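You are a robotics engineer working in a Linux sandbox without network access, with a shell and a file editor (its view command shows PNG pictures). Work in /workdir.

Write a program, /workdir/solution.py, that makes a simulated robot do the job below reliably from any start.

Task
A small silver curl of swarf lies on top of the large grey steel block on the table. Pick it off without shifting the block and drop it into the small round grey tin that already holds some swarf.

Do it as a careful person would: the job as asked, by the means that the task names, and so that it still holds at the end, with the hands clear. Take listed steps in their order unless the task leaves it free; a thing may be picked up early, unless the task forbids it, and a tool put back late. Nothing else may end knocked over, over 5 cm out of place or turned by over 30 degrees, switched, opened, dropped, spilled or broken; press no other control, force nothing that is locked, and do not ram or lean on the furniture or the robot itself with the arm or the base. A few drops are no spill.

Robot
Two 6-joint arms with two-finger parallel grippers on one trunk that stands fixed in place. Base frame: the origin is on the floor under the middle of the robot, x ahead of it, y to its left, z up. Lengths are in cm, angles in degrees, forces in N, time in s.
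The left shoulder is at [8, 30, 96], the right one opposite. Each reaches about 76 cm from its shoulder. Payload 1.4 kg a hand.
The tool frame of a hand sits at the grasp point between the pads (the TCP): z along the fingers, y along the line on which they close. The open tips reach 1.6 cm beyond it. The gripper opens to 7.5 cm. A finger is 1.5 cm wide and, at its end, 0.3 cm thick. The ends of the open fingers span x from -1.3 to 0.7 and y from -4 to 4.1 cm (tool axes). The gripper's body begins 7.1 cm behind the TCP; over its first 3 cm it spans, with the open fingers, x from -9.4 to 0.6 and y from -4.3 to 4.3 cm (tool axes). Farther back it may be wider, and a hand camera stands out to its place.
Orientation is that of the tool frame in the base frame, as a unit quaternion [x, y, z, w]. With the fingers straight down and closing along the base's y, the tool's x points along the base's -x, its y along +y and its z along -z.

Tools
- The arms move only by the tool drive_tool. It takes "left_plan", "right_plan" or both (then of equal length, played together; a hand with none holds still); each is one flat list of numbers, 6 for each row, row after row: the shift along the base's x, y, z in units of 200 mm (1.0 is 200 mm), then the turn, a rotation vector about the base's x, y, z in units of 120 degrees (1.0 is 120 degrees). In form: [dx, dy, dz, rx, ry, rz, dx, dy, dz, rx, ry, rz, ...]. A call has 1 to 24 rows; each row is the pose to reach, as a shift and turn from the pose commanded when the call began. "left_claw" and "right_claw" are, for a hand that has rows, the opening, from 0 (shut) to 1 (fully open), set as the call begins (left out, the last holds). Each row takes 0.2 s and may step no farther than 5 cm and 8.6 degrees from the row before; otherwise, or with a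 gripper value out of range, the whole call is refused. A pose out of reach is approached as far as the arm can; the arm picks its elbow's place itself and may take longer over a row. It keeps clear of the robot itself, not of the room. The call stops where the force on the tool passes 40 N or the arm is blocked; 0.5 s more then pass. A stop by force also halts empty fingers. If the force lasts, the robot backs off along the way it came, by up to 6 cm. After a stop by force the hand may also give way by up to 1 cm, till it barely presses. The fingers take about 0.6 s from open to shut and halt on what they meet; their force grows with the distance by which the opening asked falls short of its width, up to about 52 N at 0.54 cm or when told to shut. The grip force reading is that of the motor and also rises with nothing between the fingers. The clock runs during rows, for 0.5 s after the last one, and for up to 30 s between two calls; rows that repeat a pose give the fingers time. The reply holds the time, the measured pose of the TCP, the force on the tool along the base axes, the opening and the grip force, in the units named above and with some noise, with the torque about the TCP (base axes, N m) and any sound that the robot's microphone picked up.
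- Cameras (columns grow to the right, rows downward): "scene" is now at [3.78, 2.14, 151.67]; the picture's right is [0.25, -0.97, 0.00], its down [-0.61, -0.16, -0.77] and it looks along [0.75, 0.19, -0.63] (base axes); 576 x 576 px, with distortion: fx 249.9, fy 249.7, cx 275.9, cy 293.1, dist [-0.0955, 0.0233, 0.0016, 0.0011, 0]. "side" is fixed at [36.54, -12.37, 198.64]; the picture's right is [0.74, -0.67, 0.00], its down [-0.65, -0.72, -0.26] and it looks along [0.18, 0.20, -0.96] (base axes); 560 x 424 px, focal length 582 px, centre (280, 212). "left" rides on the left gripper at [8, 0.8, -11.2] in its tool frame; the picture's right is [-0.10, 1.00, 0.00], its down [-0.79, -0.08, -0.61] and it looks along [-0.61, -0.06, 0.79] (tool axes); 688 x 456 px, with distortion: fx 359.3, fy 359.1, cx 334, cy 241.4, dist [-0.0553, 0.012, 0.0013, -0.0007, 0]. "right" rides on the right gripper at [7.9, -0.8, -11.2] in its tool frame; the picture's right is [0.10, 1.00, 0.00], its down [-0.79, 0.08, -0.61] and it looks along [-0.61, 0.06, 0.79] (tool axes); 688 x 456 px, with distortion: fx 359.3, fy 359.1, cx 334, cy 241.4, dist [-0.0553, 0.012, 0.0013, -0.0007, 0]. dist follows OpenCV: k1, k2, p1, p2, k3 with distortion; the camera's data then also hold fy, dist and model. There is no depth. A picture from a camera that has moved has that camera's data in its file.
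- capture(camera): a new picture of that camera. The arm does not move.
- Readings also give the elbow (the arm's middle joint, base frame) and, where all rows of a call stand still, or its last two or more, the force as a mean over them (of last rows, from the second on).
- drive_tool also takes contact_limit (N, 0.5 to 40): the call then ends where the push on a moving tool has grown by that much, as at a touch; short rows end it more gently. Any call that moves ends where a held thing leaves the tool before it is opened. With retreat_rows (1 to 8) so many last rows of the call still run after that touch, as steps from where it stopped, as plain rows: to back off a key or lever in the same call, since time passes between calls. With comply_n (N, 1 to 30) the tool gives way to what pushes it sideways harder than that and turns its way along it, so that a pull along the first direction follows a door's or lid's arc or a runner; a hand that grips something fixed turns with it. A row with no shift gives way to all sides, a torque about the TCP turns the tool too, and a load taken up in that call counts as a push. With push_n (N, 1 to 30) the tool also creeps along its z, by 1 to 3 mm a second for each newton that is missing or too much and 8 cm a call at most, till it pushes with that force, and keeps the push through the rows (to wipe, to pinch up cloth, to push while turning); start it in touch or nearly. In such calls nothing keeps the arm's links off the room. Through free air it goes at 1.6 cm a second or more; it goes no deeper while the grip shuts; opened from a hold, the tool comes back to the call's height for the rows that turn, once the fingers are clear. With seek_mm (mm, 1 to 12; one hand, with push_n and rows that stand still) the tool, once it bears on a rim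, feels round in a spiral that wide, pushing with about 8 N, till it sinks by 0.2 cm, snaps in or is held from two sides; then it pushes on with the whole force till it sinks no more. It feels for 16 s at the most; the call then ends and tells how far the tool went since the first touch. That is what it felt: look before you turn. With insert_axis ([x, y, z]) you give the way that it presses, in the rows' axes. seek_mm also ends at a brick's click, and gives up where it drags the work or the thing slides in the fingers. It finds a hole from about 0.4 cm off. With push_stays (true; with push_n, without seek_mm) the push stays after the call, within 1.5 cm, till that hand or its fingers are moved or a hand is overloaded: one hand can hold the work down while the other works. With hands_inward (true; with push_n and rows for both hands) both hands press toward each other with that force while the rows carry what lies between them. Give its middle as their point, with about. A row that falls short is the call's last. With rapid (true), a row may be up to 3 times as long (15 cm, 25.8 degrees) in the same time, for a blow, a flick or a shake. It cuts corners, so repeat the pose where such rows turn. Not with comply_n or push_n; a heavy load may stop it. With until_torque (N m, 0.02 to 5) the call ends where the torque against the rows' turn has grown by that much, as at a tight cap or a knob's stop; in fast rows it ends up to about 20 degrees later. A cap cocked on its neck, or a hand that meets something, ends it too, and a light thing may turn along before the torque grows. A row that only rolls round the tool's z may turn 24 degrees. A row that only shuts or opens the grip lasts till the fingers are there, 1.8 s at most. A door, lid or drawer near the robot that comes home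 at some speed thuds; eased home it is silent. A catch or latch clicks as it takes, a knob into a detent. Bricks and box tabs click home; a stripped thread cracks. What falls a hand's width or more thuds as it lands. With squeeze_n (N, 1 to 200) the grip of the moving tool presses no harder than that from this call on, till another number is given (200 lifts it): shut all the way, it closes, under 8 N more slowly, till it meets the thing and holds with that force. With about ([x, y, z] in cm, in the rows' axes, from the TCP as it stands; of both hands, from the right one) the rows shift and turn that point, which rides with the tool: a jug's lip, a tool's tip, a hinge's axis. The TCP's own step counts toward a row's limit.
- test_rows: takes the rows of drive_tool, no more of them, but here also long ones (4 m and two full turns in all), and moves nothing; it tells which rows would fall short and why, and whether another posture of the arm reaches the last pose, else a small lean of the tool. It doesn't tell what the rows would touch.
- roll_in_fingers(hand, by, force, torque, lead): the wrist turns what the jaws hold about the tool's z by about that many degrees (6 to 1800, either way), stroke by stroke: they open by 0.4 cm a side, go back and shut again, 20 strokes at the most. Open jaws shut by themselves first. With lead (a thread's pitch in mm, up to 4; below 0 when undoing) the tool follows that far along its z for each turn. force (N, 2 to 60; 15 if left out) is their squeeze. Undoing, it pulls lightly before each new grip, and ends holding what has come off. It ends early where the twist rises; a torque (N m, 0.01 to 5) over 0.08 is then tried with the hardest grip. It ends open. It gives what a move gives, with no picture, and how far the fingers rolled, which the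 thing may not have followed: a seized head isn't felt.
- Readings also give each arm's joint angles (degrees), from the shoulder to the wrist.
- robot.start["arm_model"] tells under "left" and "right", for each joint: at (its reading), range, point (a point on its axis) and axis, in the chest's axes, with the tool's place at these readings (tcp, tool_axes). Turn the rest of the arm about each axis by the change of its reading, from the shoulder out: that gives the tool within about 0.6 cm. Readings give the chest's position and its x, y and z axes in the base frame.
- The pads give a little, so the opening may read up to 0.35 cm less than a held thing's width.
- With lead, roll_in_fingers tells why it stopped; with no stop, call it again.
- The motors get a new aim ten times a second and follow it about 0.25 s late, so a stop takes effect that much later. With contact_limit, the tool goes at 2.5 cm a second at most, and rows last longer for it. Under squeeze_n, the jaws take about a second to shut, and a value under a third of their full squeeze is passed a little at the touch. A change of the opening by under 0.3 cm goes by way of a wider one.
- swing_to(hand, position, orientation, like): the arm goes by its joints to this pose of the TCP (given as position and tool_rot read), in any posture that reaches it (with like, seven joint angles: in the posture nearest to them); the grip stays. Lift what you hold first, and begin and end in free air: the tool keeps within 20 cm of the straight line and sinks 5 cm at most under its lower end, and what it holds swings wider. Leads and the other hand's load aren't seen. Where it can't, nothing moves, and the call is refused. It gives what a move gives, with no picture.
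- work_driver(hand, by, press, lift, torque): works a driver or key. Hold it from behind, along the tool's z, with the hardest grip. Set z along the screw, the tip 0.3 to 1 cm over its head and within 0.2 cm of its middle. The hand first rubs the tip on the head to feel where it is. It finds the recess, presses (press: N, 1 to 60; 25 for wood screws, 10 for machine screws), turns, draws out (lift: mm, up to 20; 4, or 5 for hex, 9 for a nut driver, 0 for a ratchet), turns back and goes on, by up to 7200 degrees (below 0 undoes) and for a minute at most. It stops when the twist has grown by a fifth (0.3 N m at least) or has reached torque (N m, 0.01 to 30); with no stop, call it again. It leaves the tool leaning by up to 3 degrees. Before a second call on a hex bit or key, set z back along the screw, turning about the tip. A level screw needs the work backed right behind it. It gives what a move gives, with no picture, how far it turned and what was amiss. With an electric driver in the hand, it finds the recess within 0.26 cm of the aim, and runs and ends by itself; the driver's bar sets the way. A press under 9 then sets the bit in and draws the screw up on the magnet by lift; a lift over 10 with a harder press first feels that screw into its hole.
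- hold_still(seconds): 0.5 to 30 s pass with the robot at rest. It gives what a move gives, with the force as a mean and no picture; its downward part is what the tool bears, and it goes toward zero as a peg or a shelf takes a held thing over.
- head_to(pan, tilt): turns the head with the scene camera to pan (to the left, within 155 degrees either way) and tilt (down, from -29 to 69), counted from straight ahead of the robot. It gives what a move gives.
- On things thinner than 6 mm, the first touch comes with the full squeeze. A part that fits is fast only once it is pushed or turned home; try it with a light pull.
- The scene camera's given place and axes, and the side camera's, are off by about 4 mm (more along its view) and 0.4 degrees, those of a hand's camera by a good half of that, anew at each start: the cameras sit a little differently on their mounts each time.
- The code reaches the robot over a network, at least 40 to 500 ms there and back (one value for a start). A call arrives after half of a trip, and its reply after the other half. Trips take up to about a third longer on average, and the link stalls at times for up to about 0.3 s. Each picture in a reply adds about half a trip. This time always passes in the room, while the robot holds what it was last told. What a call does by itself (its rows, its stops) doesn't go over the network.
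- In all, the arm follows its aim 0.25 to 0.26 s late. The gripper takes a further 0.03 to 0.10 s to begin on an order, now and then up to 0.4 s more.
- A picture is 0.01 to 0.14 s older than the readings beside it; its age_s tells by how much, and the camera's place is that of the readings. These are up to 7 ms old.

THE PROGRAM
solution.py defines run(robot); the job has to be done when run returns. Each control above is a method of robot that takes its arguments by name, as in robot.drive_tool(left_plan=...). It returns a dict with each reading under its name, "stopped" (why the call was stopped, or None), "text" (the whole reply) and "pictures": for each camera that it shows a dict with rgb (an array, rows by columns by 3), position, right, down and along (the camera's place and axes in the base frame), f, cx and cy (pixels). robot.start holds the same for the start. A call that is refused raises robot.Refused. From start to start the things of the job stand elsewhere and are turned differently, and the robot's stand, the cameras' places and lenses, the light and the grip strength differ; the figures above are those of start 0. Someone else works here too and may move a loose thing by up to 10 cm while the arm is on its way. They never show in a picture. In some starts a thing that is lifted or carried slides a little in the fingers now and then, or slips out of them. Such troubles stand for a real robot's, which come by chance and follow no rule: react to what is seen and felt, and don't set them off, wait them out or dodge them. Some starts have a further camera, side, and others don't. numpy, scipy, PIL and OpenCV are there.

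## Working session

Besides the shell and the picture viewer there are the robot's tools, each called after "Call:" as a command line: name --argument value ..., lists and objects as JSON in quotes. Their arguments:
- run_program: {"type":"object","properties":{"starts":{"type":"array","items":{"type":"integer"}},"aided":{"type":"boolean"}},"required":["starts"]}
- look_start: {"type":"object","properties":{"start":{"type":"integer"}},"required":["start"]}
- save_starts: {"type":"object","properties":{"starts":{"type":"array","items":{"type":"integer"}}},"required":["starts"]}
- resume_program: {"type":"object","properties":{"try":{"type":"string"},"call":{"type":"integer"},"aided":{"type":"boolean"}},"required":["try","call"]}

Start 0 reads:
clock: 0.0
left_position: [30.69, 30.25, 88.49]
left_tool_rot: [-0.001, 1.0, 0.004, 0.003]
left_contact_force: [0.0, 0.1, -0.3]
left_torque: [0.0, 0.03, -0.03]
left_width: 7.5
left_grip_force: 0.1
left_joint angles: [-0.3, 7.9, 0.0, 118.2, 53.5, 90.3, -0.2]
left_elbow: [11.61, 30.01, 122.08]
right_position: [30.7, -29.97, 88.43]
right_tool_rot: [-0.004, 1.0, -0.003, 0.003]
right_contact_force: [-0.8, 0.6, 0.0]
right_torque: [-0.01, 0.01, -0.02]
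right_width: 7.5
right_grip_force: 0.0
right_joint angles: [0.3, 7.9, 0.0, 118.3, 53.3, 90.3, -0.2]
right_elbow: [11.6, -30.0, 122.09]
chest position: [-0.0, -0.0, 96.01]
chest axes: [[1.0, 0.0, 0.0], [0.0, 1.0, 0.0], [0.0, 0.0, 1.0]]
head pan, tilt: [14.3, 39.2]
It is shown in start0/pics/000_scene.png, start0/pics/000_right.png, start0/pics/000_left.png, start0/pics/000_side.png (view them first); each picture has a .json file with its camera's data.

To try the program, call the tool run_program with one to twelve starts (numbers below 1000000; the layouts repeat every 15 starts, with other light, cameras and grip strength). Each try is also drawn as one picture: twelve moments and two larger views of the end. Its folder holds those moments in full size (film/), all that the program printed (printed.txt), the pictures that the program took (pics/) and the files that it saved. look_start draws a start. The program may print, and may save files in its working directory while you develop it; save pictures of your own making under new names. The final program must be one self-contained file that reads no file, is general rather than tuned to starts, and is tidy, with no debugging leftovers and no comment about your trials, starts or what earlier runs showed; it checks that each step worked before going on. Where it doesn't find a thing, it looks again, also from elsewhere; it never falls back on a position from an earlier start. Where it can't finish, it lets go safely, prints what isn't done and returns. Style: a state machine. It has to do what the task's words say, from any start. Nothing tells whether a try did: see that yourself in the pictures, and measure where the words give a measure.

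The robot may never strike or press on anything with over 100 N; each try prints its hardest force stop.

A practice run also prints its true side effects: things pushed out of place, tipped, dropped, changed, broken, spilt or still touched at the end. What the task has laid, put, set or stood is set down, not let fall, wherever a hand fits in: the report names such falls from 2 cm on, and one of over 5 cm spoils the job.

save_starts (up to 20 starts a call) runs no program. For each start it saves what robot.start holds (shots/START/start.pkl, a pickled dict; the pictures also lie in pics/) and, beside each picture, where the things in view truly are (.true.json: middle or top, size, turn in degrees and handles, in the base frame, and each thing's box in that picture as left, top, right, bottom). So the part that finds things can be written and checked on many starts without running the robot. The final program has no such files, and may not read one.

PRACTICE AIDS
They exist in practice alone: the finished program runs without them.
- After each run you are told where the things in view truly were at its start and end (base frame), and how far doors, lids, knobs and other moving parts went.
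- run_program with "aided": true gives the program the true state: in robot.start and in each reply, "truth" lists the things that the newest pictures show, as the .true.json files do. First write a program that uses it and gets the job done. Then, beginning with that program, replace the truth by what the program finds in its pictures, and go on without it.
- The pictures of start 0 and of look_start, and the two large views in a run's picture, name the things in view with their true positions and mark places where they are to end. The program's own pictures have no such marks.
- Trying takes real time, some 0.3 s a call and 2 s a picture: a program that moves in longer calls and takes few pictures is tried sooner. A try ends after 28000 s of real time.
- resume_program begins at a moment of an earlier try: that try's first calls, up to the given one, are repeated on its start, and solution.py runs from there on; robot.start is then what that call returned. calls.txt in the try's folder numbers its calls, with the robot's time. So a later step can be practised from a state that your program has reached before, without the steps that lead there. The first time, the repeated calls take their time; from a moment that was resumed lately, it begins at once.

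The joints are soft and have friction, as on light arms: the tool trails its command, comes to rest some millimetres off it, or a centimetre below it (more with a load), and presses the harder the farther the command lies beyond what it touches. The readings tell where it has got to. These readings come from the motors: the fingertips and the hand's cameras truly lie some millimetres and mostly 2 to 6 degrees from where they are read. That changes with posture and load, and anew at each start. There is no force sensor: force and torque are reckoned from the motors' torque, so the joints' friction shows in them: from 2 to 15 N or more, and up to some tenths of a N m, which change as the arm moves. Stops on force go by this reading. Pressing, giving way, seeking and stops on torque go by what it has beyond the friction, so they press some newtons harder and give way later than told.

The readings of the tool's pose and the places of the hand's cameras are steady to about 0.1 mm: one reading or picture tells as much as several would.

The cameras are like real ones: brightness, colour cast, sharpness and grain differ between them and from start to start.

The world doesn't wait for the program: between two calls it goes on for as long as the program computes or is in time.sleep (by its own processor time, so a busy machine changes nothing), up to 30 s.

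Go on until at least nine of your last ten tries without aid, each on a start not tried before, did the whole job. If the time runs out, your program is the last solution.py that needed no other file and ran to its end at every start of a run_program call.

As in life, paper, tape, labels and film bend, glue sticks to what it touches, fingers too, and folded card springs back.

```bash
cd /workdir; ls -laR . | head -50; cat start0/pics/*.json; nproc; python3 -c "import cv2, scipy, numpy; print(cv2.__version__, scipy.__version__, numpy.__version__)"
```

```text
.:
total 16
drwxr-xr-x  4 agent agent 4096 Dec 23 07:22 .
drwxr-xr-x 22 root  root  4096 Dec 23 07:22 ..
drwxr-xr-x  2 agent agent 4096 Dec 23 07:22 pics
drwxr-xr-x  3 agent agent 4096 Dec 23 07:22 start0

./pics:
total 8
drwxr-xr-x 2 agent agent 4096 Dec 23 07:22 .
drwxr-xr-x 4 agent agent 4096 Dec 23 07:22 ..

./start0:
total 12
drwxr-xr-x 3 agent agent 4096 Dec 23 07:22 .
drwxr-xr-x 4 agent agent 4096 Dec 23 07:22 ..
drwxr-xr-x 2 agent agent 4096 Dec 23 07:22 pics

./start0/pics:
total 1508
drwxr-xr-x 2 agent agent   4096 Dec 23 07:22 .
drwxr-xr-x 3 agent agent   4096 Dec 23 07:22 ..
-rw-r--r-- 1 agent agent    273 Jan  1  1970 000_left.json
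-rw-r--r-- 1 agent agent 328433 Jan  1  1970 000_left.png
-rw-r--r-- 1 agent agent    274 Jan  1  1970 000_right.json
-rw-r--r-- 1 agent agent 400417 Jan  1  1970 000_right.png
-rw-r--r-- 1 agent agent    272 Jan  1  1970 000_scene.json
-rw-r--r-- 1 agent agent 457732 Jan  1  1970 000_scene.png
-rw-r--r-- 1 agent agent    197 Jan  1  1970 000_side.json
-rw-r--r-- 1 agent agent 324195 Jan  1  1970 000_side.png
{"position": [22.54, 30.93, 99.65], "right": [0.0954, 0.9955, 0.0054], "down": [0.7843, -0.0785, 0.6154], "along": [0.613, -0.0545, -0.7882], "f": 359.3, "cx": 334.0, "cy": 241.4, "fy": 359.1, "dist": [-0.0553, 0.012, 0.0013, -0.0007, 0], "model": "radial", "age_s": 0.045}{"position": [22.74, -30.74, 99.54], "right": [-0.1079, 0.9942, -0.0076], "down": [0.7834, 0.0897, 0.615], "along": [0.6121, 0.0604, -0.7885], "f": 359.3, "cx": 334.0, "cy": 241.4, "fy": 359.1, "dist": [-0.0553, 0.012, 0.0013, -0.0007, 0], "model": "radial", "age_s": 0.039}{"position": [3.78, 2.14, 151.67], "right": [0.2478, -0.9688, 0.0], "down": [-0.6128, -0.1567, -0.7745], "along": [0.7504, 0.1919, -0.6325], "f": 249.9, "cx": 275.9, "cy": 293.1, "fy": 249.7, "dist": [-0.0955, 0.0233, 0.0016, 0.0011, 0], "model": "radial", "age_s": 0.021}{"position": [36.54, -12.37, 198.64], "right": [0.7432, -0.6691, 0.0], "down": [-0.6454, -0.7168, -0.2639], "along": [0.1766, 0.1961, -0.9646], "f": 582.5, "cx": 280.0, "cy": 212.0, "age_s": 0.077}2
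4.12.0 1.16.1 2.3.5
```

View /workdir/start0/pics/000_scene.png

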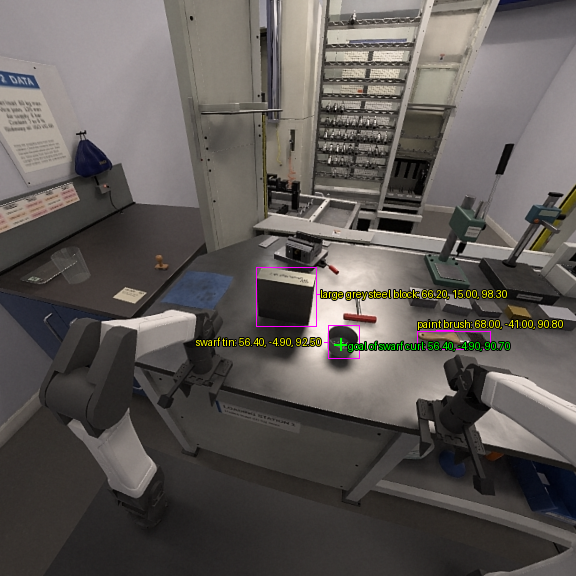

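View /workdir/start0/pics/000_right.png

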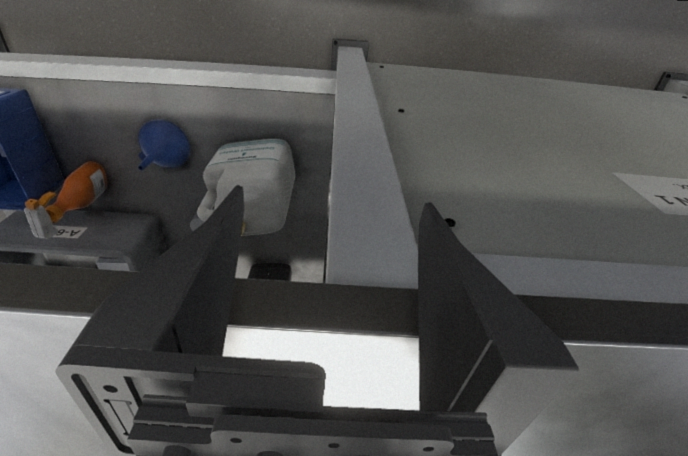

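View /workdir/start0/pics/000_left.png

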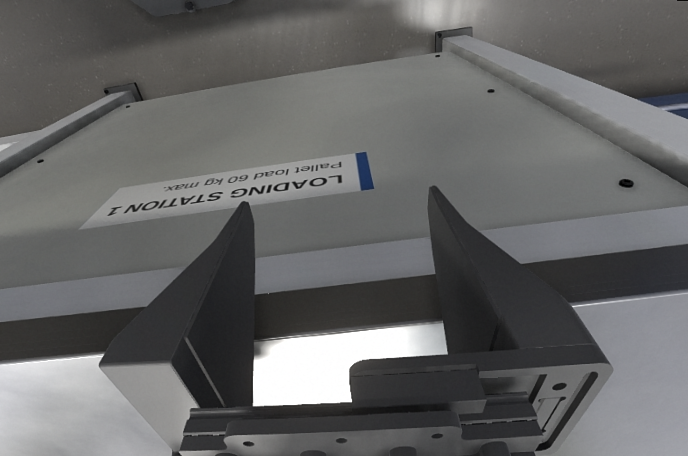

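View /workdir/start0/pics/000_side.png

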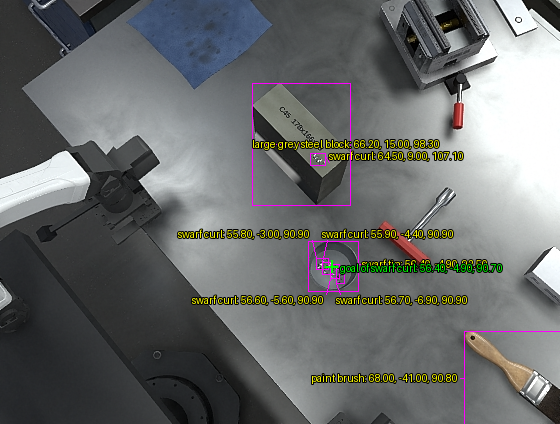

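Call:
save_starts --starts '[0,1,2,3,4,5,6,7,8,9,10,11,12,13,14,15,16,17,18,19]'

```text
shots/0: start.pkl, pics/000_scene.true.json, pics/000_right.true.json, pics/000_left.true.json, pics/000_side.true.json
shots/1: start.pkl, pics/000_scene.true.json, pics/000_right.true.json, pics/000_left.true.json, pics/000_side.true.json
shots/2: start.pkl, pics/000_scene.true.json, pics/000_right.true.json, pics/000_left.true.json, pics/000_side.true.json
shots/3: start.pkl, pics/000_scene.true.json, pics/000_right.true.json, pics/000_left.true.json, pics/000_side.true.json
shots/4: start.pkl, pics/000_scene.true.json, pics/000_right.true.json, pics/000_left.true.json, pics/000_side.true.json
shots/5: start.pkl, pics/000_scene.true.json, pics/000_right.true.json, pics/000_left.true.json, pics/000_side.true.json
shots/6: start.pkl, pics/000_scene.true.json, pics/000_right.true.json, pics/000_left.true.json, pics/000_side.true.json
shots/7: start.pkl, pics/000_scene.true.json, pics/000_right.true.json, pics/000_left.true.json, pics/000_side.true.json
shots/8: start.pkl, pics/000_scene.true.json, pics/000_right.true.json, pics/000_left.true.json, pics/000_side.true.json
shots/9: start.pkl, pics/000_scene.true.json, pics/000_right.true.json, pics/000_left.true.json, pics/000_side.true.json
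shots/10: start.pkl, pics/000_scene.true.json, pics/000_right.true.json, pics/000_left.true.json, pics/000_side.true.json
shots/11: start.pkl, pics/000_scene.true.json, pics/000_right.true.json, pics/000_left.true.json, pics/000_side.true.json
shots/12: start.pkl, pics/000_scene.true.json, pics/000_right.true.json, pics/000_left.true.json, pics/000_side.true.json
shots/13: start.pkl, pics/000_scene.true.json, pics/000_right.true.json, pics/000_left.true.json, pics/000_side.true.json
shots/14: start.pkl, pics/000_scene.true.json, pics/000_right.true.json, pics/000_left.true.json, pics/000_side.true.json
shots/15: start.pkl, pics/000_scene.true.json, pics/000_right.true.json, pics/000_left.true.json, pics/000_side.true.json
shots/16: start.pkl, pics/000_scene.true.json, pics/000_right.true.json, pics/000_left.true.json, pics/000_side.true.json
shots/17: start.pkl, pics/000_scene.true.json, pics/000_right.true.json, pics/000_left.true.json, pics/000_side.true.json
shots/18: start.pkl, pics/000_scene.true.json, pics/000_right.true.json, pics/000_left.true.json, pics/000_side.true.json
shots/19: start.pkl, pics/000_scene.true.json, pics/000_right.true.json, pics/000_left.true.json, pics/000_side.true.json
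```

```bash
cd /workdir; ls shots/0 shots/0/pics shots/1/pics; cat shots/0/pics/000_scene.true.json; echo; cat shots/0/pics/000_side.true.json; echo; python3 -c "
import pickle
d=pickle.load(open('shots/0/start.pkl','rb'))
for k,v in d.items():
    if k=='pictures':
        for c,p in v.items(): print(c,{a:(b if a!='rgb' else b.shape) for a,b in p.items()})
    else: print(k,repr(v))
"
```

```text
shots/0:
pics
start.pkl

shots/0/pics:
000_left.json
000_left.png
000_left.true.json
000_right.json
000_right.png
000_right.true.json
000_scene.json
000_scene.png
000_scene.true.json
000_side.json
000_side.png
000_side.true.json

shots/1/pics:
000_left.json
000_left.png
000_left.true.json
000_right.json
000_right.png
000_right.true.json
000_scene.json
000_scene.png
000_scene.true.json
000_side.json
000_side.png
000_side.true.json
{"time_s": 0.0, "things": [{"name": "swarf curl", "centre": [64.5, 9.0, 107.1], "size": [2.4, 1.0, 1.1], "yaw": -90.0, "tilt": 0, "foot_top_z": [106.6, 107.7]}, {"name": "swarf tin", "centre": [56.4, -4.9, 92.5], "size": [9.0, 8.8, 5.0], "yaw": -163.0, "tilt": 0, "foot_top_z": [90.0, 95.0], "box": [328, 325, 359, 358]}, {"name": "swarf curl", "centre": [56.7, -6.9, 90.9], "size": [2.4, 1.0, 1.1], "yaw": -153.0, "tilt": 0, "foot_top_z": [90.4, 91.5]}, {"name": "swarf curl", "centre": [56.6, -5.6, 90.9], "size": [2.4, 1.0, 1.1], "yaw": -159.0, "tilt": 0, "foot_top_z": [90.4, 91.5]}, {"name": "swarf curl", "centre": [55.9, -4.4, 90.9], "size": [2.4, 1.0, 1.1], "yaw": -166.0, "tilt": 0, "foot_top_z": [90.4, 91.5]}, {"name": "swarf curl", "centre": [55.8, -3.0, 90.9], "size": [2.4, 1.0, 1.1], "yaw": -172.0, "tilt": 0, "foot_top_z": [90.4, 91.5]}, {"name": "paint brush", "centre": [68.0, -41.0, 90.8], "size": [22.0, 5.1, 1.7], "yaw": -82.0, "tilt": 0, "foot_top_z":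 [90.0, 91.7], "handles": [[67.1, -34.6, 90.8]], "box": [417, 331, 490, 349]}, {"name": "large grey steel block", "centre": [66.2, 15.0, 98.3], "size": [17.8, 6.5, 16.6], "yaw": -90.0, "tilt": 0, "foot_top_z": [90.0, 106.6], "box": [256, 267, 316, 326]}]}
{"time_s": 0.0, "things": [{"name": "swarf curl", "centre": [64.5, 9.0, 107.1], "size": [2.4, 1.0, 1.1], "yaw": -90.0, "tilt": 0, "foot_top_z": [106.6, 107.7], "box": [310, 153, 325, 165]}, {"name": "swarf tin", "centre": [56.4, -4.9, 92.5], "size": [9.0, 8.8, 5.0], "yaw": -163.0, "tilt": 0, "foot_top_z": [90.0, 95.0], "box": [308, 241, 358, 291]}, {"name": "swarf curl", "centre": [56.7, -6.9, 90.9], "size": [2.4, 1.0, 1.1], "yaw": -153.0, "tilt": 0, "foot_top_z": [90.4, 91.5], "box": [336, 269, 344, 283]}, {"name": "swarf curl", "centre": [56.6, -5.6, 90.9], "size": [2.4, 1.0, 1.1], "yaw": -159.0, "tilt": 0, "foot_top_z": [90.4, 91.5], "box": [330, 264, 339, 278]}, {"name": "swarf curl", "centre": [55.9, -4.4, 90.9], "size": [2.4, 1.0, 1.1], "yaw": -166.0, "tilt": 0, "foot_top_z": [90.4, 91.5], "box": [322, 262, 332, 274]}, {"name": "swarf curl", "centre": [55.8, -3.0, 90.9], "size": [2.4, 1.0, 1.1], "yaw": -172.0, "tilt": 0, "foot_top_z": [90.4, 91.5], "box": [316, 258, 328, 269]}, {"name": "paint brush", "centre": [68.0, -41.0, 90.8], "size": [22.0, 5.1, 1.7], "yaw": -82.0, "tilt": 0, "foot_top_z": [90.0, 91.7], "handles": [[67.1, -34.6, 90.8]], "box": [464, 331, 560, 424]}, {"name": "large grey steel block", "centre": [66.2, 15.0, 98.3], "size": [17.8, 6.5, 16.6], "yaw": -90.0, "tilt": 0, "foot_top_z": [90.0, 106.6], "box": [252, 83, 350, 205]}]}
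stopped None
text 'clock: 0.0\nleft_position: [30.69, 30.25, 88.49]\nleft_tool_rot: [-0.001, 1.0, 0.004, 0.003]\nleft_contact_force: [0.0, 0.1, -0.3]\nleft_torque: [0.0, 0.03, -0.03]\nleft_width: 7.5\nleft_grip_force: 0.1\nleft_joint angles: [-0.3, 7.9, 0.0, 118.2, 53.5, 90.3, -0.2]\nleft_elbow: [11.61, 30.01, 122.08]\nright_position: [30.7, -29.97, 88.43]\nright_tool_rot: [-0.004, 1.0, -0.003, 0.003]\nright_contact_force: [-0.8, 0.6, 0.0]\nright_torque: [-0.01, 0.01, -0.02]\nright_width: 7.5\nright_grip_force: 0.0\nright_joint angles: [0.3, 7.9, 0.0, 118.3, 53.3, 90.3, -0.2]\nright_elbow: [11.6, -30.0, 122.09]\nchest position: [-0.0, -0.0, 96.01]\nchest axes: [[1.0, 0.0, 0.0], [0.0, 1.0, 0.0], [0.0, 0.0, 1.0]]\nhead pan, tilt: [14.3, 39.2]'
clock 0.0
left_position [30.69, 30.25, 88.49]
left_tool_rot [-0.001, 1.0, 0.004, 0.003]
left_contact_force [0.0, 0.1, -0.3]
left_torque [0.0, 0.03, -0.03]
left_width 7.5
left_grip_force 0.1
left_joint angles [-0.3, 7.9, 0.0, 118.2, 53.5, 90.3, -0.2]
left_elbow [11.61, 30.01, 122.08]
right_position [30.7, -29.97, 88.43]
right_tool_rot [-0.004, 1.0, -0.003, 0.003]
right_contact_force [-0.8, 0.6, 0.0]
right_torque [-0.01, 0.01, -0.02]
right_width 7.5
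right_grip_force 0.0
right_joint angles [0.3, 7.9, 0.0, 118.3, 53.3, 90.3, -0.2]
right_elbow [11.6, -30.0, 122.09]
chest position [-0.0, -0.0, 96.01]
chest axes [[1.0, 0.0, 0.0], [0.0, 1.0, 0.0], [0.0, 0.0, 1.0]]
head pan, tilt [14.3, 39.2]
scene {'position': array([  3.78,   2.14, 151.67]), 'right': array([ 0.2478, -0.9688,  0.    ]), 'down': array([-0.6128, -0.1567, -0.7745]), 'along': array([ 0.7504,  0.1919, -0.6325]), 'f': 249.9, 'cx': 275.9, 'cy': 293.1, 'fy': 249.7, 'dist': array([-0.0955,  0.0233,  0.0016,  0.0011,  0.    ]), 'model': 'radial', 'age_s': 0.021, 'rgb': (576, 576, 3)}
right {'position': array([ 22.74, -30.74,  99.54]), 'right': array([-0.1079,  0.9942, -0.0076]), 'down': array([0.7834, 0.0897, 0.615 ]), 'along': array([ 0.6121,  0.0604, -0.7885]), 'f': 359.3, 'cx': 334.0, 'cy': 241.4, 'fy': 359.1, 'dist': array([-0.0553,  0.012 ,  0.0013, -0.0007,  0.    ]), 'model': 'radial', 'age_s': 0.039, 'rgb': (456, 688, 3)}
left {'position': array([22.54, 30.93, 99.65]), 'right': array([0.0954, 0.9955, 0.0054]), 'down': array([ 0.7843, -0.0785,  0.6154]), 'along': array([ 0.613 , -0.0545, -0.7882]), 'f': 359.3, 'cx': 334.0, 'cy': 241.4, 'fy': 359.1, 'dist': array([-0.0553,  0.012 ,  0.0013, -0.0007,  0.    ]), 'model': 'radial', 'age_s': 0.045, 'rgb': (456, 688, 3)}
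side {'position': array([ 36.54, -12.37, 198.64]), 'right': array([ 0.7432, -0.6691,  0.    ]), 'down': array([-0.6454, -0.7168, -0.2639]), 'along': array([ 0.1766,  0.1961, -0.9646]), 'f': 582.5, 'cx': 280.0, 'cy': 212.0, 'age_s': 0.077, 'rgb': (424, 560, 3)}
arm_model {'left': {'at': [-0.31, 7.9, 0.0, 118.23, 53.47, 90.35, -0.23], 'range': [[-148.0, 173.0], [-88.0, 118.0], [0.0, 0.0], [2.0, 175.0], [-88.0, 88.0], [2.0, 178.0], [-118.0, 118.0]], 'point': [[6.0, 30.0, -4.09], [8.0, 30.01, 0.0], [8.0, 30.01, 0.0], [11.63, 30.03, 26.15], [34.95, 30.15, 16.55], [38.96, 30.18, 9.17], [35.03, 30.18, 5.62]], 'axis': [[0.0, 0.0, -1.0], [-0.0054, 1.0, 0.0], [0.0, 0.0, 0.0], [-0.0054, 1.0, 0.0], [-0.0054, 1.0, 0.0], [1.0, 0.0054, 0.0069], [-0.0068, -0.0061, 1.0]], 'slides': [False, False, False, False, False, False, False], 'tcp': [30.72, 30.25, -7.51], 'tool_axes': [[-1.0, -0.0014, -0.0068], [-0.0014, 1.0, 0.0061], [0.0068, 0.0061, -1.0]]}, 'right': {'at': [0.31, 7.94, 0.0, 118.32, 53.34, 90.35, -0.23], 'range': [[-148.0, 173.0], [-88.0, 118.0], [0.0, 0.0], [2.0, 175.0], [-88.0, 88.0], [2.0, 178.0], [-118.0, 118.0]], 'point': [[6.0, -30.0, -4.09], [8.0, -29.99, 0.0], [8.0, -29.99, 0.0], [11.65, -29.97, 26.15], [34.95, -29.84, 16.49], [38.95, -29.82, 9.12], [35.03, -29.86, 5.56]], 'axis': [[0.0, 0.0, 1.0], [-0.0054, 1.0, 0.0], [0.0, 0.0, 0.0], [-0.0054, 1.0, 0.0], [-0.0054, 1.0, 0.0], [-1.0, -0.0054, -0.0068], [0.0068, -0.0061, -1.0]], 'slides': [False, False, False, False, False, False, False], 'tcp': [30.72, -29.99, -7.57], 'tool_axes': [[-0.9999, -0.0094, -0.0068], [-0.0094, 0.9999, -0.0061], [0.0068, -0.0061, -1.0]]}}
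```

```bash
cd /workdir; cat > summ.py <<'E'
import pickle,json,sys,os
for s in sorted(int(x) for x in os.listdir('shots')):
    d=pickle.load(open(f'shots/{s}/start.pkl','rb'))
    th={}
    for c in d['pictures']:
        for t in json.load(open(f'shots/{s}/pics/000_{c}.true.json'))['things']:
            th[(t['name'],tuple(t['centre']))]=t
    print(s,list(d['pictures']),d['head pan, tilt'],d['left_position'],d['right_position'],d['chest position'], d['pictures']['scene']['position'],d['pictures']['scene']['f'],d['pictures']['scene']['rgb'].shape, d['pictures']['left']['f'],d['pictures']['left']['rgb'].shape)
    n=0
    blk=[t for t in th.values() if 'block' in t['name']]
    for t in th.values():
        if t['name']=='swarf curl' and t['centre'][2]<blk[0]['centre'][2]: n+=1; continue
        print('    ',t['name'],t['centre'],t['size'],t['yaw'],t['tilt'],t['foot_top_z'])
    print('     in tin',n)
E
python3 summ.py
```

```text
0 ['scene', 'right', 'left', 'side'] [14.3, 39.2] [30.69, 30.25, 88.49] [30.7, -29.97, 88.43] [-0.0, -0.0, 96.01] [  3.78   2.14 151.67] 249.9 (576, 576, 3) 359.3 (456, 688, 3)
     swarf curl [64.5, 9.0, 107.1] [2.4, 1.0, 1.1] -90.0 0 [106.6, 107.7]
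     swarf tin [56.4, -4.9, 92.5] [9.0, 8.8, 5.0] -163.0 0 [90.0, 95.0]
     paint brush [68.0, -41.0, 90.8] [22.0, 5.1, 1.7] -82.0 0 [90.0, 91.7]
     large grey steel block [66.2, 15.0, 98.3] [17.8, 6.5, 16.6] -90.0 0 [90.0, 106.6]
     in tin 4
1 ['scene', 'right', 'left', 'side'] [-1.4, 49.0] [30.55, 29.75, 88.44] [30.56, -30.02, 88.41] [-0.0, -0.02, 96.0] [  3.27  -0.2  150.25] 347.1 (576, 576, 3) 359.3 (456, 688, 3)
     swarf curl [54.4, 14.0, 107.1] [2.4, 1.0, 1.1] -90.0 0 [106.6, 107.7]
     swarf tin [50.5, -8.0, 92.5] [9.0, 8.8, 5.0] 20.0 0 [90.0, 95.0]
     large grey steel block [56.1, 20.0, 98.3] [17.8, 6.5, 16.6] -90.0 0 [90.0, 106.6]
     red T-handle vice wrench [66.0, -5.1, 91.2] [11.0, 15.2, 2.5] -85.0 1 [89.9, 92.5]
     paint brush [73.0, -36.0, 90.8] [22.0, 5.1, 1.7] -82.0 0 [90.0, 91.7]
     in tin 4
2 ['scene', 'right', 'left', 'side'] [-8.9, 44.2] [30.75, 29.8, 88.54] [30.71, -30.24, 88.47] [-0.0, 0.0, 96.0] [  3.58  -1.28 150.93] 318.7 (576, 576, 3) 359.3 (456, 688, 3)
     swarf tin [49.5, -15.5, 92.5] [9.0, 8.8, 5.0] 178.0 0 [90.0, 95.0]
     paint brush [68.0, -41.0, 90.8] [22.0, 5.1, 1.7] -82.0 0 [90.0, 91.7]
     large grey steel block [69.2, 15.0, 98.3] [17.8, 6.5, 16.6] -90.0 0 [90.0, 106.6]
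     in tin 0
3 ['scene', 'right', 'left', 'side'] [-12.0, 42.2] [30.81, 30.3, 88.54] [30.34, -29.89, 88.44] [-0.02, 0.0, 95.99] [  3.65  -1.76 151.23] 324.5 (576, 576, 3) 359.3 (456, 688, 3)
     swarf curl [66.4, 9.0, 107.1] [2.4, 1.0, 1.1] -90.0 0 [106.6, 107.7]
     swarf tin [52.1, -10.8, 92.5] [9.0, 8.8, 5.0] 137.0 0 [90.0, 95.0]
     paint brush [68.0, -41.0, 90.8] [22.0, 5.1, 1.7] -82.0 0 [90.0, 91.7]
     large grey steel block [68.1, 15.0, 98.3] [17.8, 6.5, 16.6] -90.0 0 [90.0, 106.6]
     in tin 0
4 ['scene', 'right', 'left', 'side'] [-3.9, 45.5] [30.62, 30.19, 88.5] [30.75, -30.19, 88.45] [0.01, 0.0, 96.01] [  3.56  -0.55 150.74] 316.7 (576, 576, 3) 359.3 (456, 688, 3)
     swarf curl [58.3, 3.7, 107.1] [2.4, 1.0, 1.1] -90.0 0 [106.6, 107.7]
     swarf tin [52.6, -21.4, 92.5] [9.0, 8.8, 5.0] -133.0 0 [90.0, 95.0]
     large grey steel block [60.0, 9.7, 98.3] [17.8, 6.5, 16.6] -90.0 0 [90.0, 106.6]
     red T-handle vice wrench [69.9, -15.4, 91.2] [11.0, 15.2, 2.5] -85.0 1 [89.9, 92.5]
     paint brush [68.0, -41.0, 90.8] [22.0, 5.1, 1.7] -82.0 0 [90.0, 91.7]
     in tin 4
5 ['scene', 'right', 'left', 'side'] [1.2, 55.7] [30.61, 29.79, 88.41] [30.34, -29.82, 88.38] [-0.01, 0.01, 95.97] [  2.61   0.15 149.37] 345.7 (576, 576, 3) 359.3 (456, 688, 3)
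     swarf curl [47.8, 4.0, 107.1] [2.4, 1.0, 1.1] -90.0 0 [106.6, 107.7]
     swarf tin [42.1, -11.5, 92.5] [9.0, 8.8, 5.0] 57.0 0 [90.0, 95.0]
     large grey steel block [49.5, 10.0, 98.3] [17.8, 6.5, 16.6] -90.0 0 [90.0, 106.6]
     red T-handle vice wrench [59.4, -15.1, 91.2] [11.0, 15.2, 2.5] -85.0 1 [89.9, 92.5]
     paint brush [68.0, -46.0, 90.8] [22.0, 5.1, 1.7] -82.0 0 [90.0, 91.7]
     in tin 4
6 ['scene', 'right', 'left', 'side'] [4.7, 52.4] [30.69, 30.04, 88.55] [30.68, -29.74, 88.47] [0.01, -0.01, 96.01] [  2.92   0.63 149.79] 273.2 (576, 576, 3) 359.3 (456, 688, 3)
     swarf curl [63.3, 16.1, 107.1] [2.4, 1.0, 1.1] -90.0 0 [106.6, 107.7]
     swarf tin [46.3, 9.5, 92.5] [9.0, 8.8, 5.0] 111.0 0 [90.0, 95.0]
     large grey steel block [65.0, 22.1, 98.3] [17.8, 6.5, 16.6] -90.0 0 [90.0, 106.6]
     in tin 4
7 ['scene', 'right', 'left', 'side'] [-3.0, 48.8] [39.77, 30.36, 88.53] [39.43, -30.05, 88.43] [-0.01, 0.02, 95.99] [  3.28  -0.41 150.28] 266.1 (576, 576, 3) 359.3 (456, 688, 3)
     swarf curl [67.8, 4.0, 107.1] [2.4, 1.0, 1.1] -90.0 0 [106.6, 107.7]
     swarf tin [54.4, -3.3, 92.5] [9.0, 8.8, 5.0] 66.0 0 [90.0, 95.0]
     large grey steel block [69.5, 10.0, 98.3] [17.8, 6.5, 16.6] -90.0 0 [90.0, 106.6]
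     red T-handle vice wrench [79.4, -15.1, 91.2] [11.0, 15.2, 2.5] -85.0 1 [89.9, 92.5]
     in tin 4
8 ['scene', 'right', 'left', 'side'] [7.4, 44.7] [30.48, 30.09, 88.47] [30.59, -30.03, 88.46] [0.01, -0.02, 96.01] [  3.57   1.06 150.86] 276.5 (576, 576, 3) 359.3 (456, 688, 3)
     swarf curl [49.2, 9.0, 107.1] [2.4, 1.0, 1.1] -90.0 0 [106.6, 107.7]
     swarf tin [42.3, -9.3, 92.5] [9.0, 8.8, 5.0] -54.0 0 [90.0, 95.0]
     large grey steel block [50.9, 15.0, 98.3] [17.8, 6.5, 16.6] -90.0 0 [90.0, 106.6]
     red T-handle vice wrench [60.8, -10.1, 91.2] [11.0, 15.2, 2.5] -85.0 1 [89.9, 92.5]
     paint brush [68.0, -41.0, 90.8] [22.0, 5.1, 1.7] -82.0 0 [90.0, 91.7]
     in tin 4
9 ['scene', 'right', 'left', 'side'] [-22.5, 42.7] [30.59, 30.01, 103.2] [23.7, -46.23, 103.42] [0.01, -0.01, 96.01] [  3.16  -3.22 151.15] 283.8 (576, 576, 3) 359.3 (456, 688, 3)
     swarf curl [53.3, 3.5, 107.1] [2.4, 1.0, 1.1] -90.0 0 [106.6, 107.7]
     swarf tin [44.1, -25.0, 92.5] [9.0, 8.8, 5.0] -50.0 0 [90.0, 95.0]
     large grey steel block [55.0, 9.5, 98.3] [17.8, 6.5, 16.6] -90.0 0 [90.0, 106.6]
     paint brush [63.0, -36.0, 90.8] [22.0, 5.1, 1.7] -82.0 0 [90.0, 91.7]
     in tin 0
10 ['scene', 'right', 'left', 'side'] [-7.7, 50.3] [30.43, 30.04, 88.65] [30.54, -29.8, 88.45] [-0.01, -0.02, 96.0] [  3.08  -1.04 150.08] 272.2 (576, 576, 3) 359.3 (456, 688, 3)
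     swarf curl [64.6, 9.0, 107.1] [2.4, 1.0, 1.1] -90.0 0 [106.6, 107.7]
     swarf tin [54.5, -14.3, 92.5] [9.0, 8.8, 5.0] -153.0 0 [90.0, 95.0]
     paint brush [68.0, -41.0, 90.8] [22.0, 5.1, 1.7] -82.0 0 [90.0, 91.7]
     large grey steel block [66.3, 15.0, 98.3] [17.8, 6.5, 16.6] -90.0 0 [90.0, 106.6]
     in tin 2
11 ['scene', 'right', 'left', 'side'] [-3.5, 48.4] [30.54, 29.86, 103.21] [23.66, -46.35, 103.46] [-0.01, -0.01, 95.98] [  3.31  -0.49 150.34] 299.2 (576, 576, 3) 359.3 (456, 688, 3)
     swarf tin [54.4, -13.7, 92.5] [9.0, 8.8, 5.0] 124.0 0 [90.0, 95.0]
     large grey steel block [64.3, 20.0, 98.3] [17.8, 6.5, 16.6] -90.0 0 [90.0, 106.6]
     paint brush [63.0, -36.0, 90.8] [22.0, 5.1, 1.7] -82.0 0 [90.0, 91.7]
     in tin 0
12 ['scene', 'right', 'left', 'side'] [8.9, 53.8] [30.57, 30.02, 88.51] [30.66, -30.29, 88.43] [0.01, 0.0, 95.98] [  2.72   1.14 149.62] 275.3 (576, 576, 3) 359.3 (456, 688, 3)
     swarf curl [51.1, 14.0, 107.1] [2.4, 1.0, 1.1] -90.0 0 [106.6, 107.7]
     swarf tin [43.4, -8.7, 92.5] [9.0, 8.8, 5.0] -13.0 0 [90.0, 95.0]
     large grey steel block [52.8, 20.0, 98.3] [17.8, 6.5, 16.6] -90.0 0 [90.0, 106.6]
     paint brush [68.0, -36.0, 90.8] [22.0, 5.1, 1.7] -82.0 0 [90.0, 91.7]
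     red T-handle vice wrench [62.7, -5.1, 91.2] [11.0, 15.2, 2.5] -85.0 1 [89.9, 92.5]
     in tin 4
13 ['scene', 'right', 'left', 'side'] [-9.9, 49.9] [30.73, 30.23, 88.52] [30.72, -29.95, 88.46] [0.01, -0.01, 96.01] [  3.07  -1.33 150.13] 258.4 (576, 576, 3) 359.3 (456, 688, 3)
     swarf curl [67.8, 9.0, 107.1] [2.4, 1.0, 1.1] -90.0 0 [106.6, 107.7]
     swarf tin [45.6, -5.5, 92.5] [9.0, 8.8, 5.0] -116.0 0 [90.0, 95.0]
     paint brush [68.0, -41.0, 90.8] [22.0, 5.1, 1.7] -82.0 0 [90.0, 91.7]
     large grey steel block [69.5, 15.0, 98.3] [17.8, 6.5, 16.6] -90.0 0 [90.0, 106.6]
     in tin 1
14 ['scene', 'right', 'left', 'side'] [-9.7, 49.6] [30.89, 30.17, 88.57] [30.63, -30.21, 88.42] [0.0, 0.01, 96.01] [  3.1   -1.32 150.17] 308.5 (576, 576, 3) 359.3 (456, 688, 3)
     swarf curl [52.0, 9.0, 107.1] [2.4, 1.0, 1.1] -90.0 0 [106.6, 107.7]
     swarf tin [43.5, -18.6, 92.5] [9.0, 8.8, 5.0] 159.0 0 [90.0, 95.0]
     large grey steel block [53.7, 15.0, 98.3] [17.8, 6.5, 16.6] -90.0 0 [90.0, 106.6]
     red T-handle vice wrench [63.6, -10.1, 91.2] [11.0, 15.2, 2.5] -85.0 1 [89.9, 92.5]
     paint brush [68.0, -41.0, 90.8] [22.0, 5.1, 1.7] -82.0 0 [90.0, 91.7]
     in tin 4
15 ['scene', 'right', 'left', 'side'] [-10.8, 43.1] [30.73, 29.99, 88.49] [30.64, -30.02, 88.41] [-0.02, -0.0, 95.99] [  3.62  -1.57 151.1 ] 250.7 (576, 576, 3) 359.3 (456, 688, 3)
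     swarf curl [64.5, 9.0, 107.1] [2.4, 1.0, 1.1] -90.0 0 [106.6, 107.7]
     swarf tin [56.4, -4.9, 92.5] [9.0, 8.8, 5.0] -163.0 0 [90.0, 95.0]
     paint brush [68.0, -41.0, 90.8] [22.0, 5.1, 1.7] -82.0 0 [90.0, 91.7]
     large grey steel block [66.2, 15.0, 98.3] [17.8, 6.5, 16.6] -90.0 0 [90.0, 106.6]
     in tin 0
16 ['scene', 'right', 'left', 'side'] [11.7, 50.6] [30.6, 29.86, 88.44] [30.53, -30.2, 88.38] [-0.01, -0.01, 96.0] [  2.97   1.57 150.04] 264.2 (576, 576, 3) 359.3 (456, 688, 3)
     swarf curl [54.4, 14.0, 107.1] [2.4, 1.0, 1.1] -90.0 0 [106.6, 107.7]
     swarf tin [50.5, -8.0, 92.5] [9.0, 8.8, 5.0] 20.0 0 [90.0, 95.0]
     large grey steel block [56.1, 20.0, 98.3] [17.8, 6.5, 16.6] -90.0 0 [90.0, 106.6]
     red T-handle vice wrench [66.0, -5.1, 91.2] [11.0, 15.2, 2.5] -85.0 1 [89.9, 92.5]
     paint brush [73.0, -36.0, 90.8] [22.0, 5.1, 1.7] -82.0 0 [90.0, 91.7]
     in tin 4
17 ['scene', 'right', 'left', 'side'] [-5.1, 43.4] [30.77, 30.21, 88.55] [30.72, -30.23, 88.45] [0.0, 0.01, 95.99] [  3.71  -0.74 151.04] 307.6 (576, 576, 3) 359.3 (456, 688, 3)
     swarf curl [67.5, 9.0, 107.1] [2.4, 1.0, 1.1] -90.0 0 [106.6, 107.7]
     swarf tin [49.5, -15.5, 92.5] [9.0, 8.8, 5.0] 178.0 0 [90.0, 95.0]
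     paint brush [68.0, -41.0, 90.8] [22.0, 5.1, 1.7] -82.0 0 [90.0, 91.7]
     large grey steel block [69.2, 15.0, 98.3] [17.8, 6.5, 16.6] -90.0 0 [90.0, 106.6]
     in tin 3
18 ['scene', 'right', 'left', 'side'] [-4.9, 41.0] [31.0, 30.04, 88.64] [30.31, -30.03, 88.43] [0.0, -0.01, 96.0] [  3.9   -0.73 151.4 ] 308.2 (576, 576, 3) 359.3 (456, 688, 3)
     swarf curl [66.4, 9.0, 107.1] [2.4, 1.0, 1.1] -90.0 0 [106.6, 107.7]
     swarf tin [52.1, -10.8, 92.5] [9.0, 8.8, 5.0] 137.0 0 [90.0, 95.0]
     paint brush [68.0, -41.0, 90.8] [22.0, 5.1, 1.7] -82.0 0 [90.0, 91.7]
     large grey steel block [68.1, 15.0, 98.3] [17.8, 6.5, 16.6] -90.0 0 [90.0, 106.6]
     in tin 4
19 ['scene', 'right', 'left', 'side'] [-0.4, 37.8] [30.58, 29.8, 88.5] [30.76, -29.83, 88.45] [0.0, -0.0, 95.99] [ 4.1400e+00 -6.0000e-02  1.5188e+02] 286.0 (576, 576, 3) 359.3 (456, 688, 3)
     swarf curl [58.3, 3.7, 107.1] [2.4, 1.0, 1.1] -90.0 0 [106.6, 107.7]
     swarf tin [52.6, -21.4, 92.5] [9.0, 8.8, 5.0] -133.0 0 [90.0, 95.0]
     large grey steel block [60.0, 9.7, 98.3] [17.8, 6.5, 16.6] -90.0 0 [90.0, 106.6]
     red T-handle vice wrench [69.9, -15.4, 91.2] [11.0, 15.2, 2.5] -85.0 1 [89.9, 92.5]
     paint brush [68.0, -41.0, 90.8] [22.0, 5.1, 1.7] -82.0 0 [90.0, 91.7]
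     in tin 4
```

```bash
cd /workdir; mkdir -p view; python3 -c "
import cv2,numpy as np
for k in range(2):
    ims=[]
    for s in range(k*9,k*9+9):
        im=cv2.imread(f'shots/{s}/pics/000_scene.png'); im=cv2.resize(im,(576,576))
        cv2.putText(im,str(s),(5,25),0,1,(0,255,255),2); ims.append(im)
    cv2.imwrite(f'view/scenes{k}.png',np.vstack([np.hstack(ims[i*3:i*3+3]) for i in range(3)]))
"
```

```text
(no output)
```

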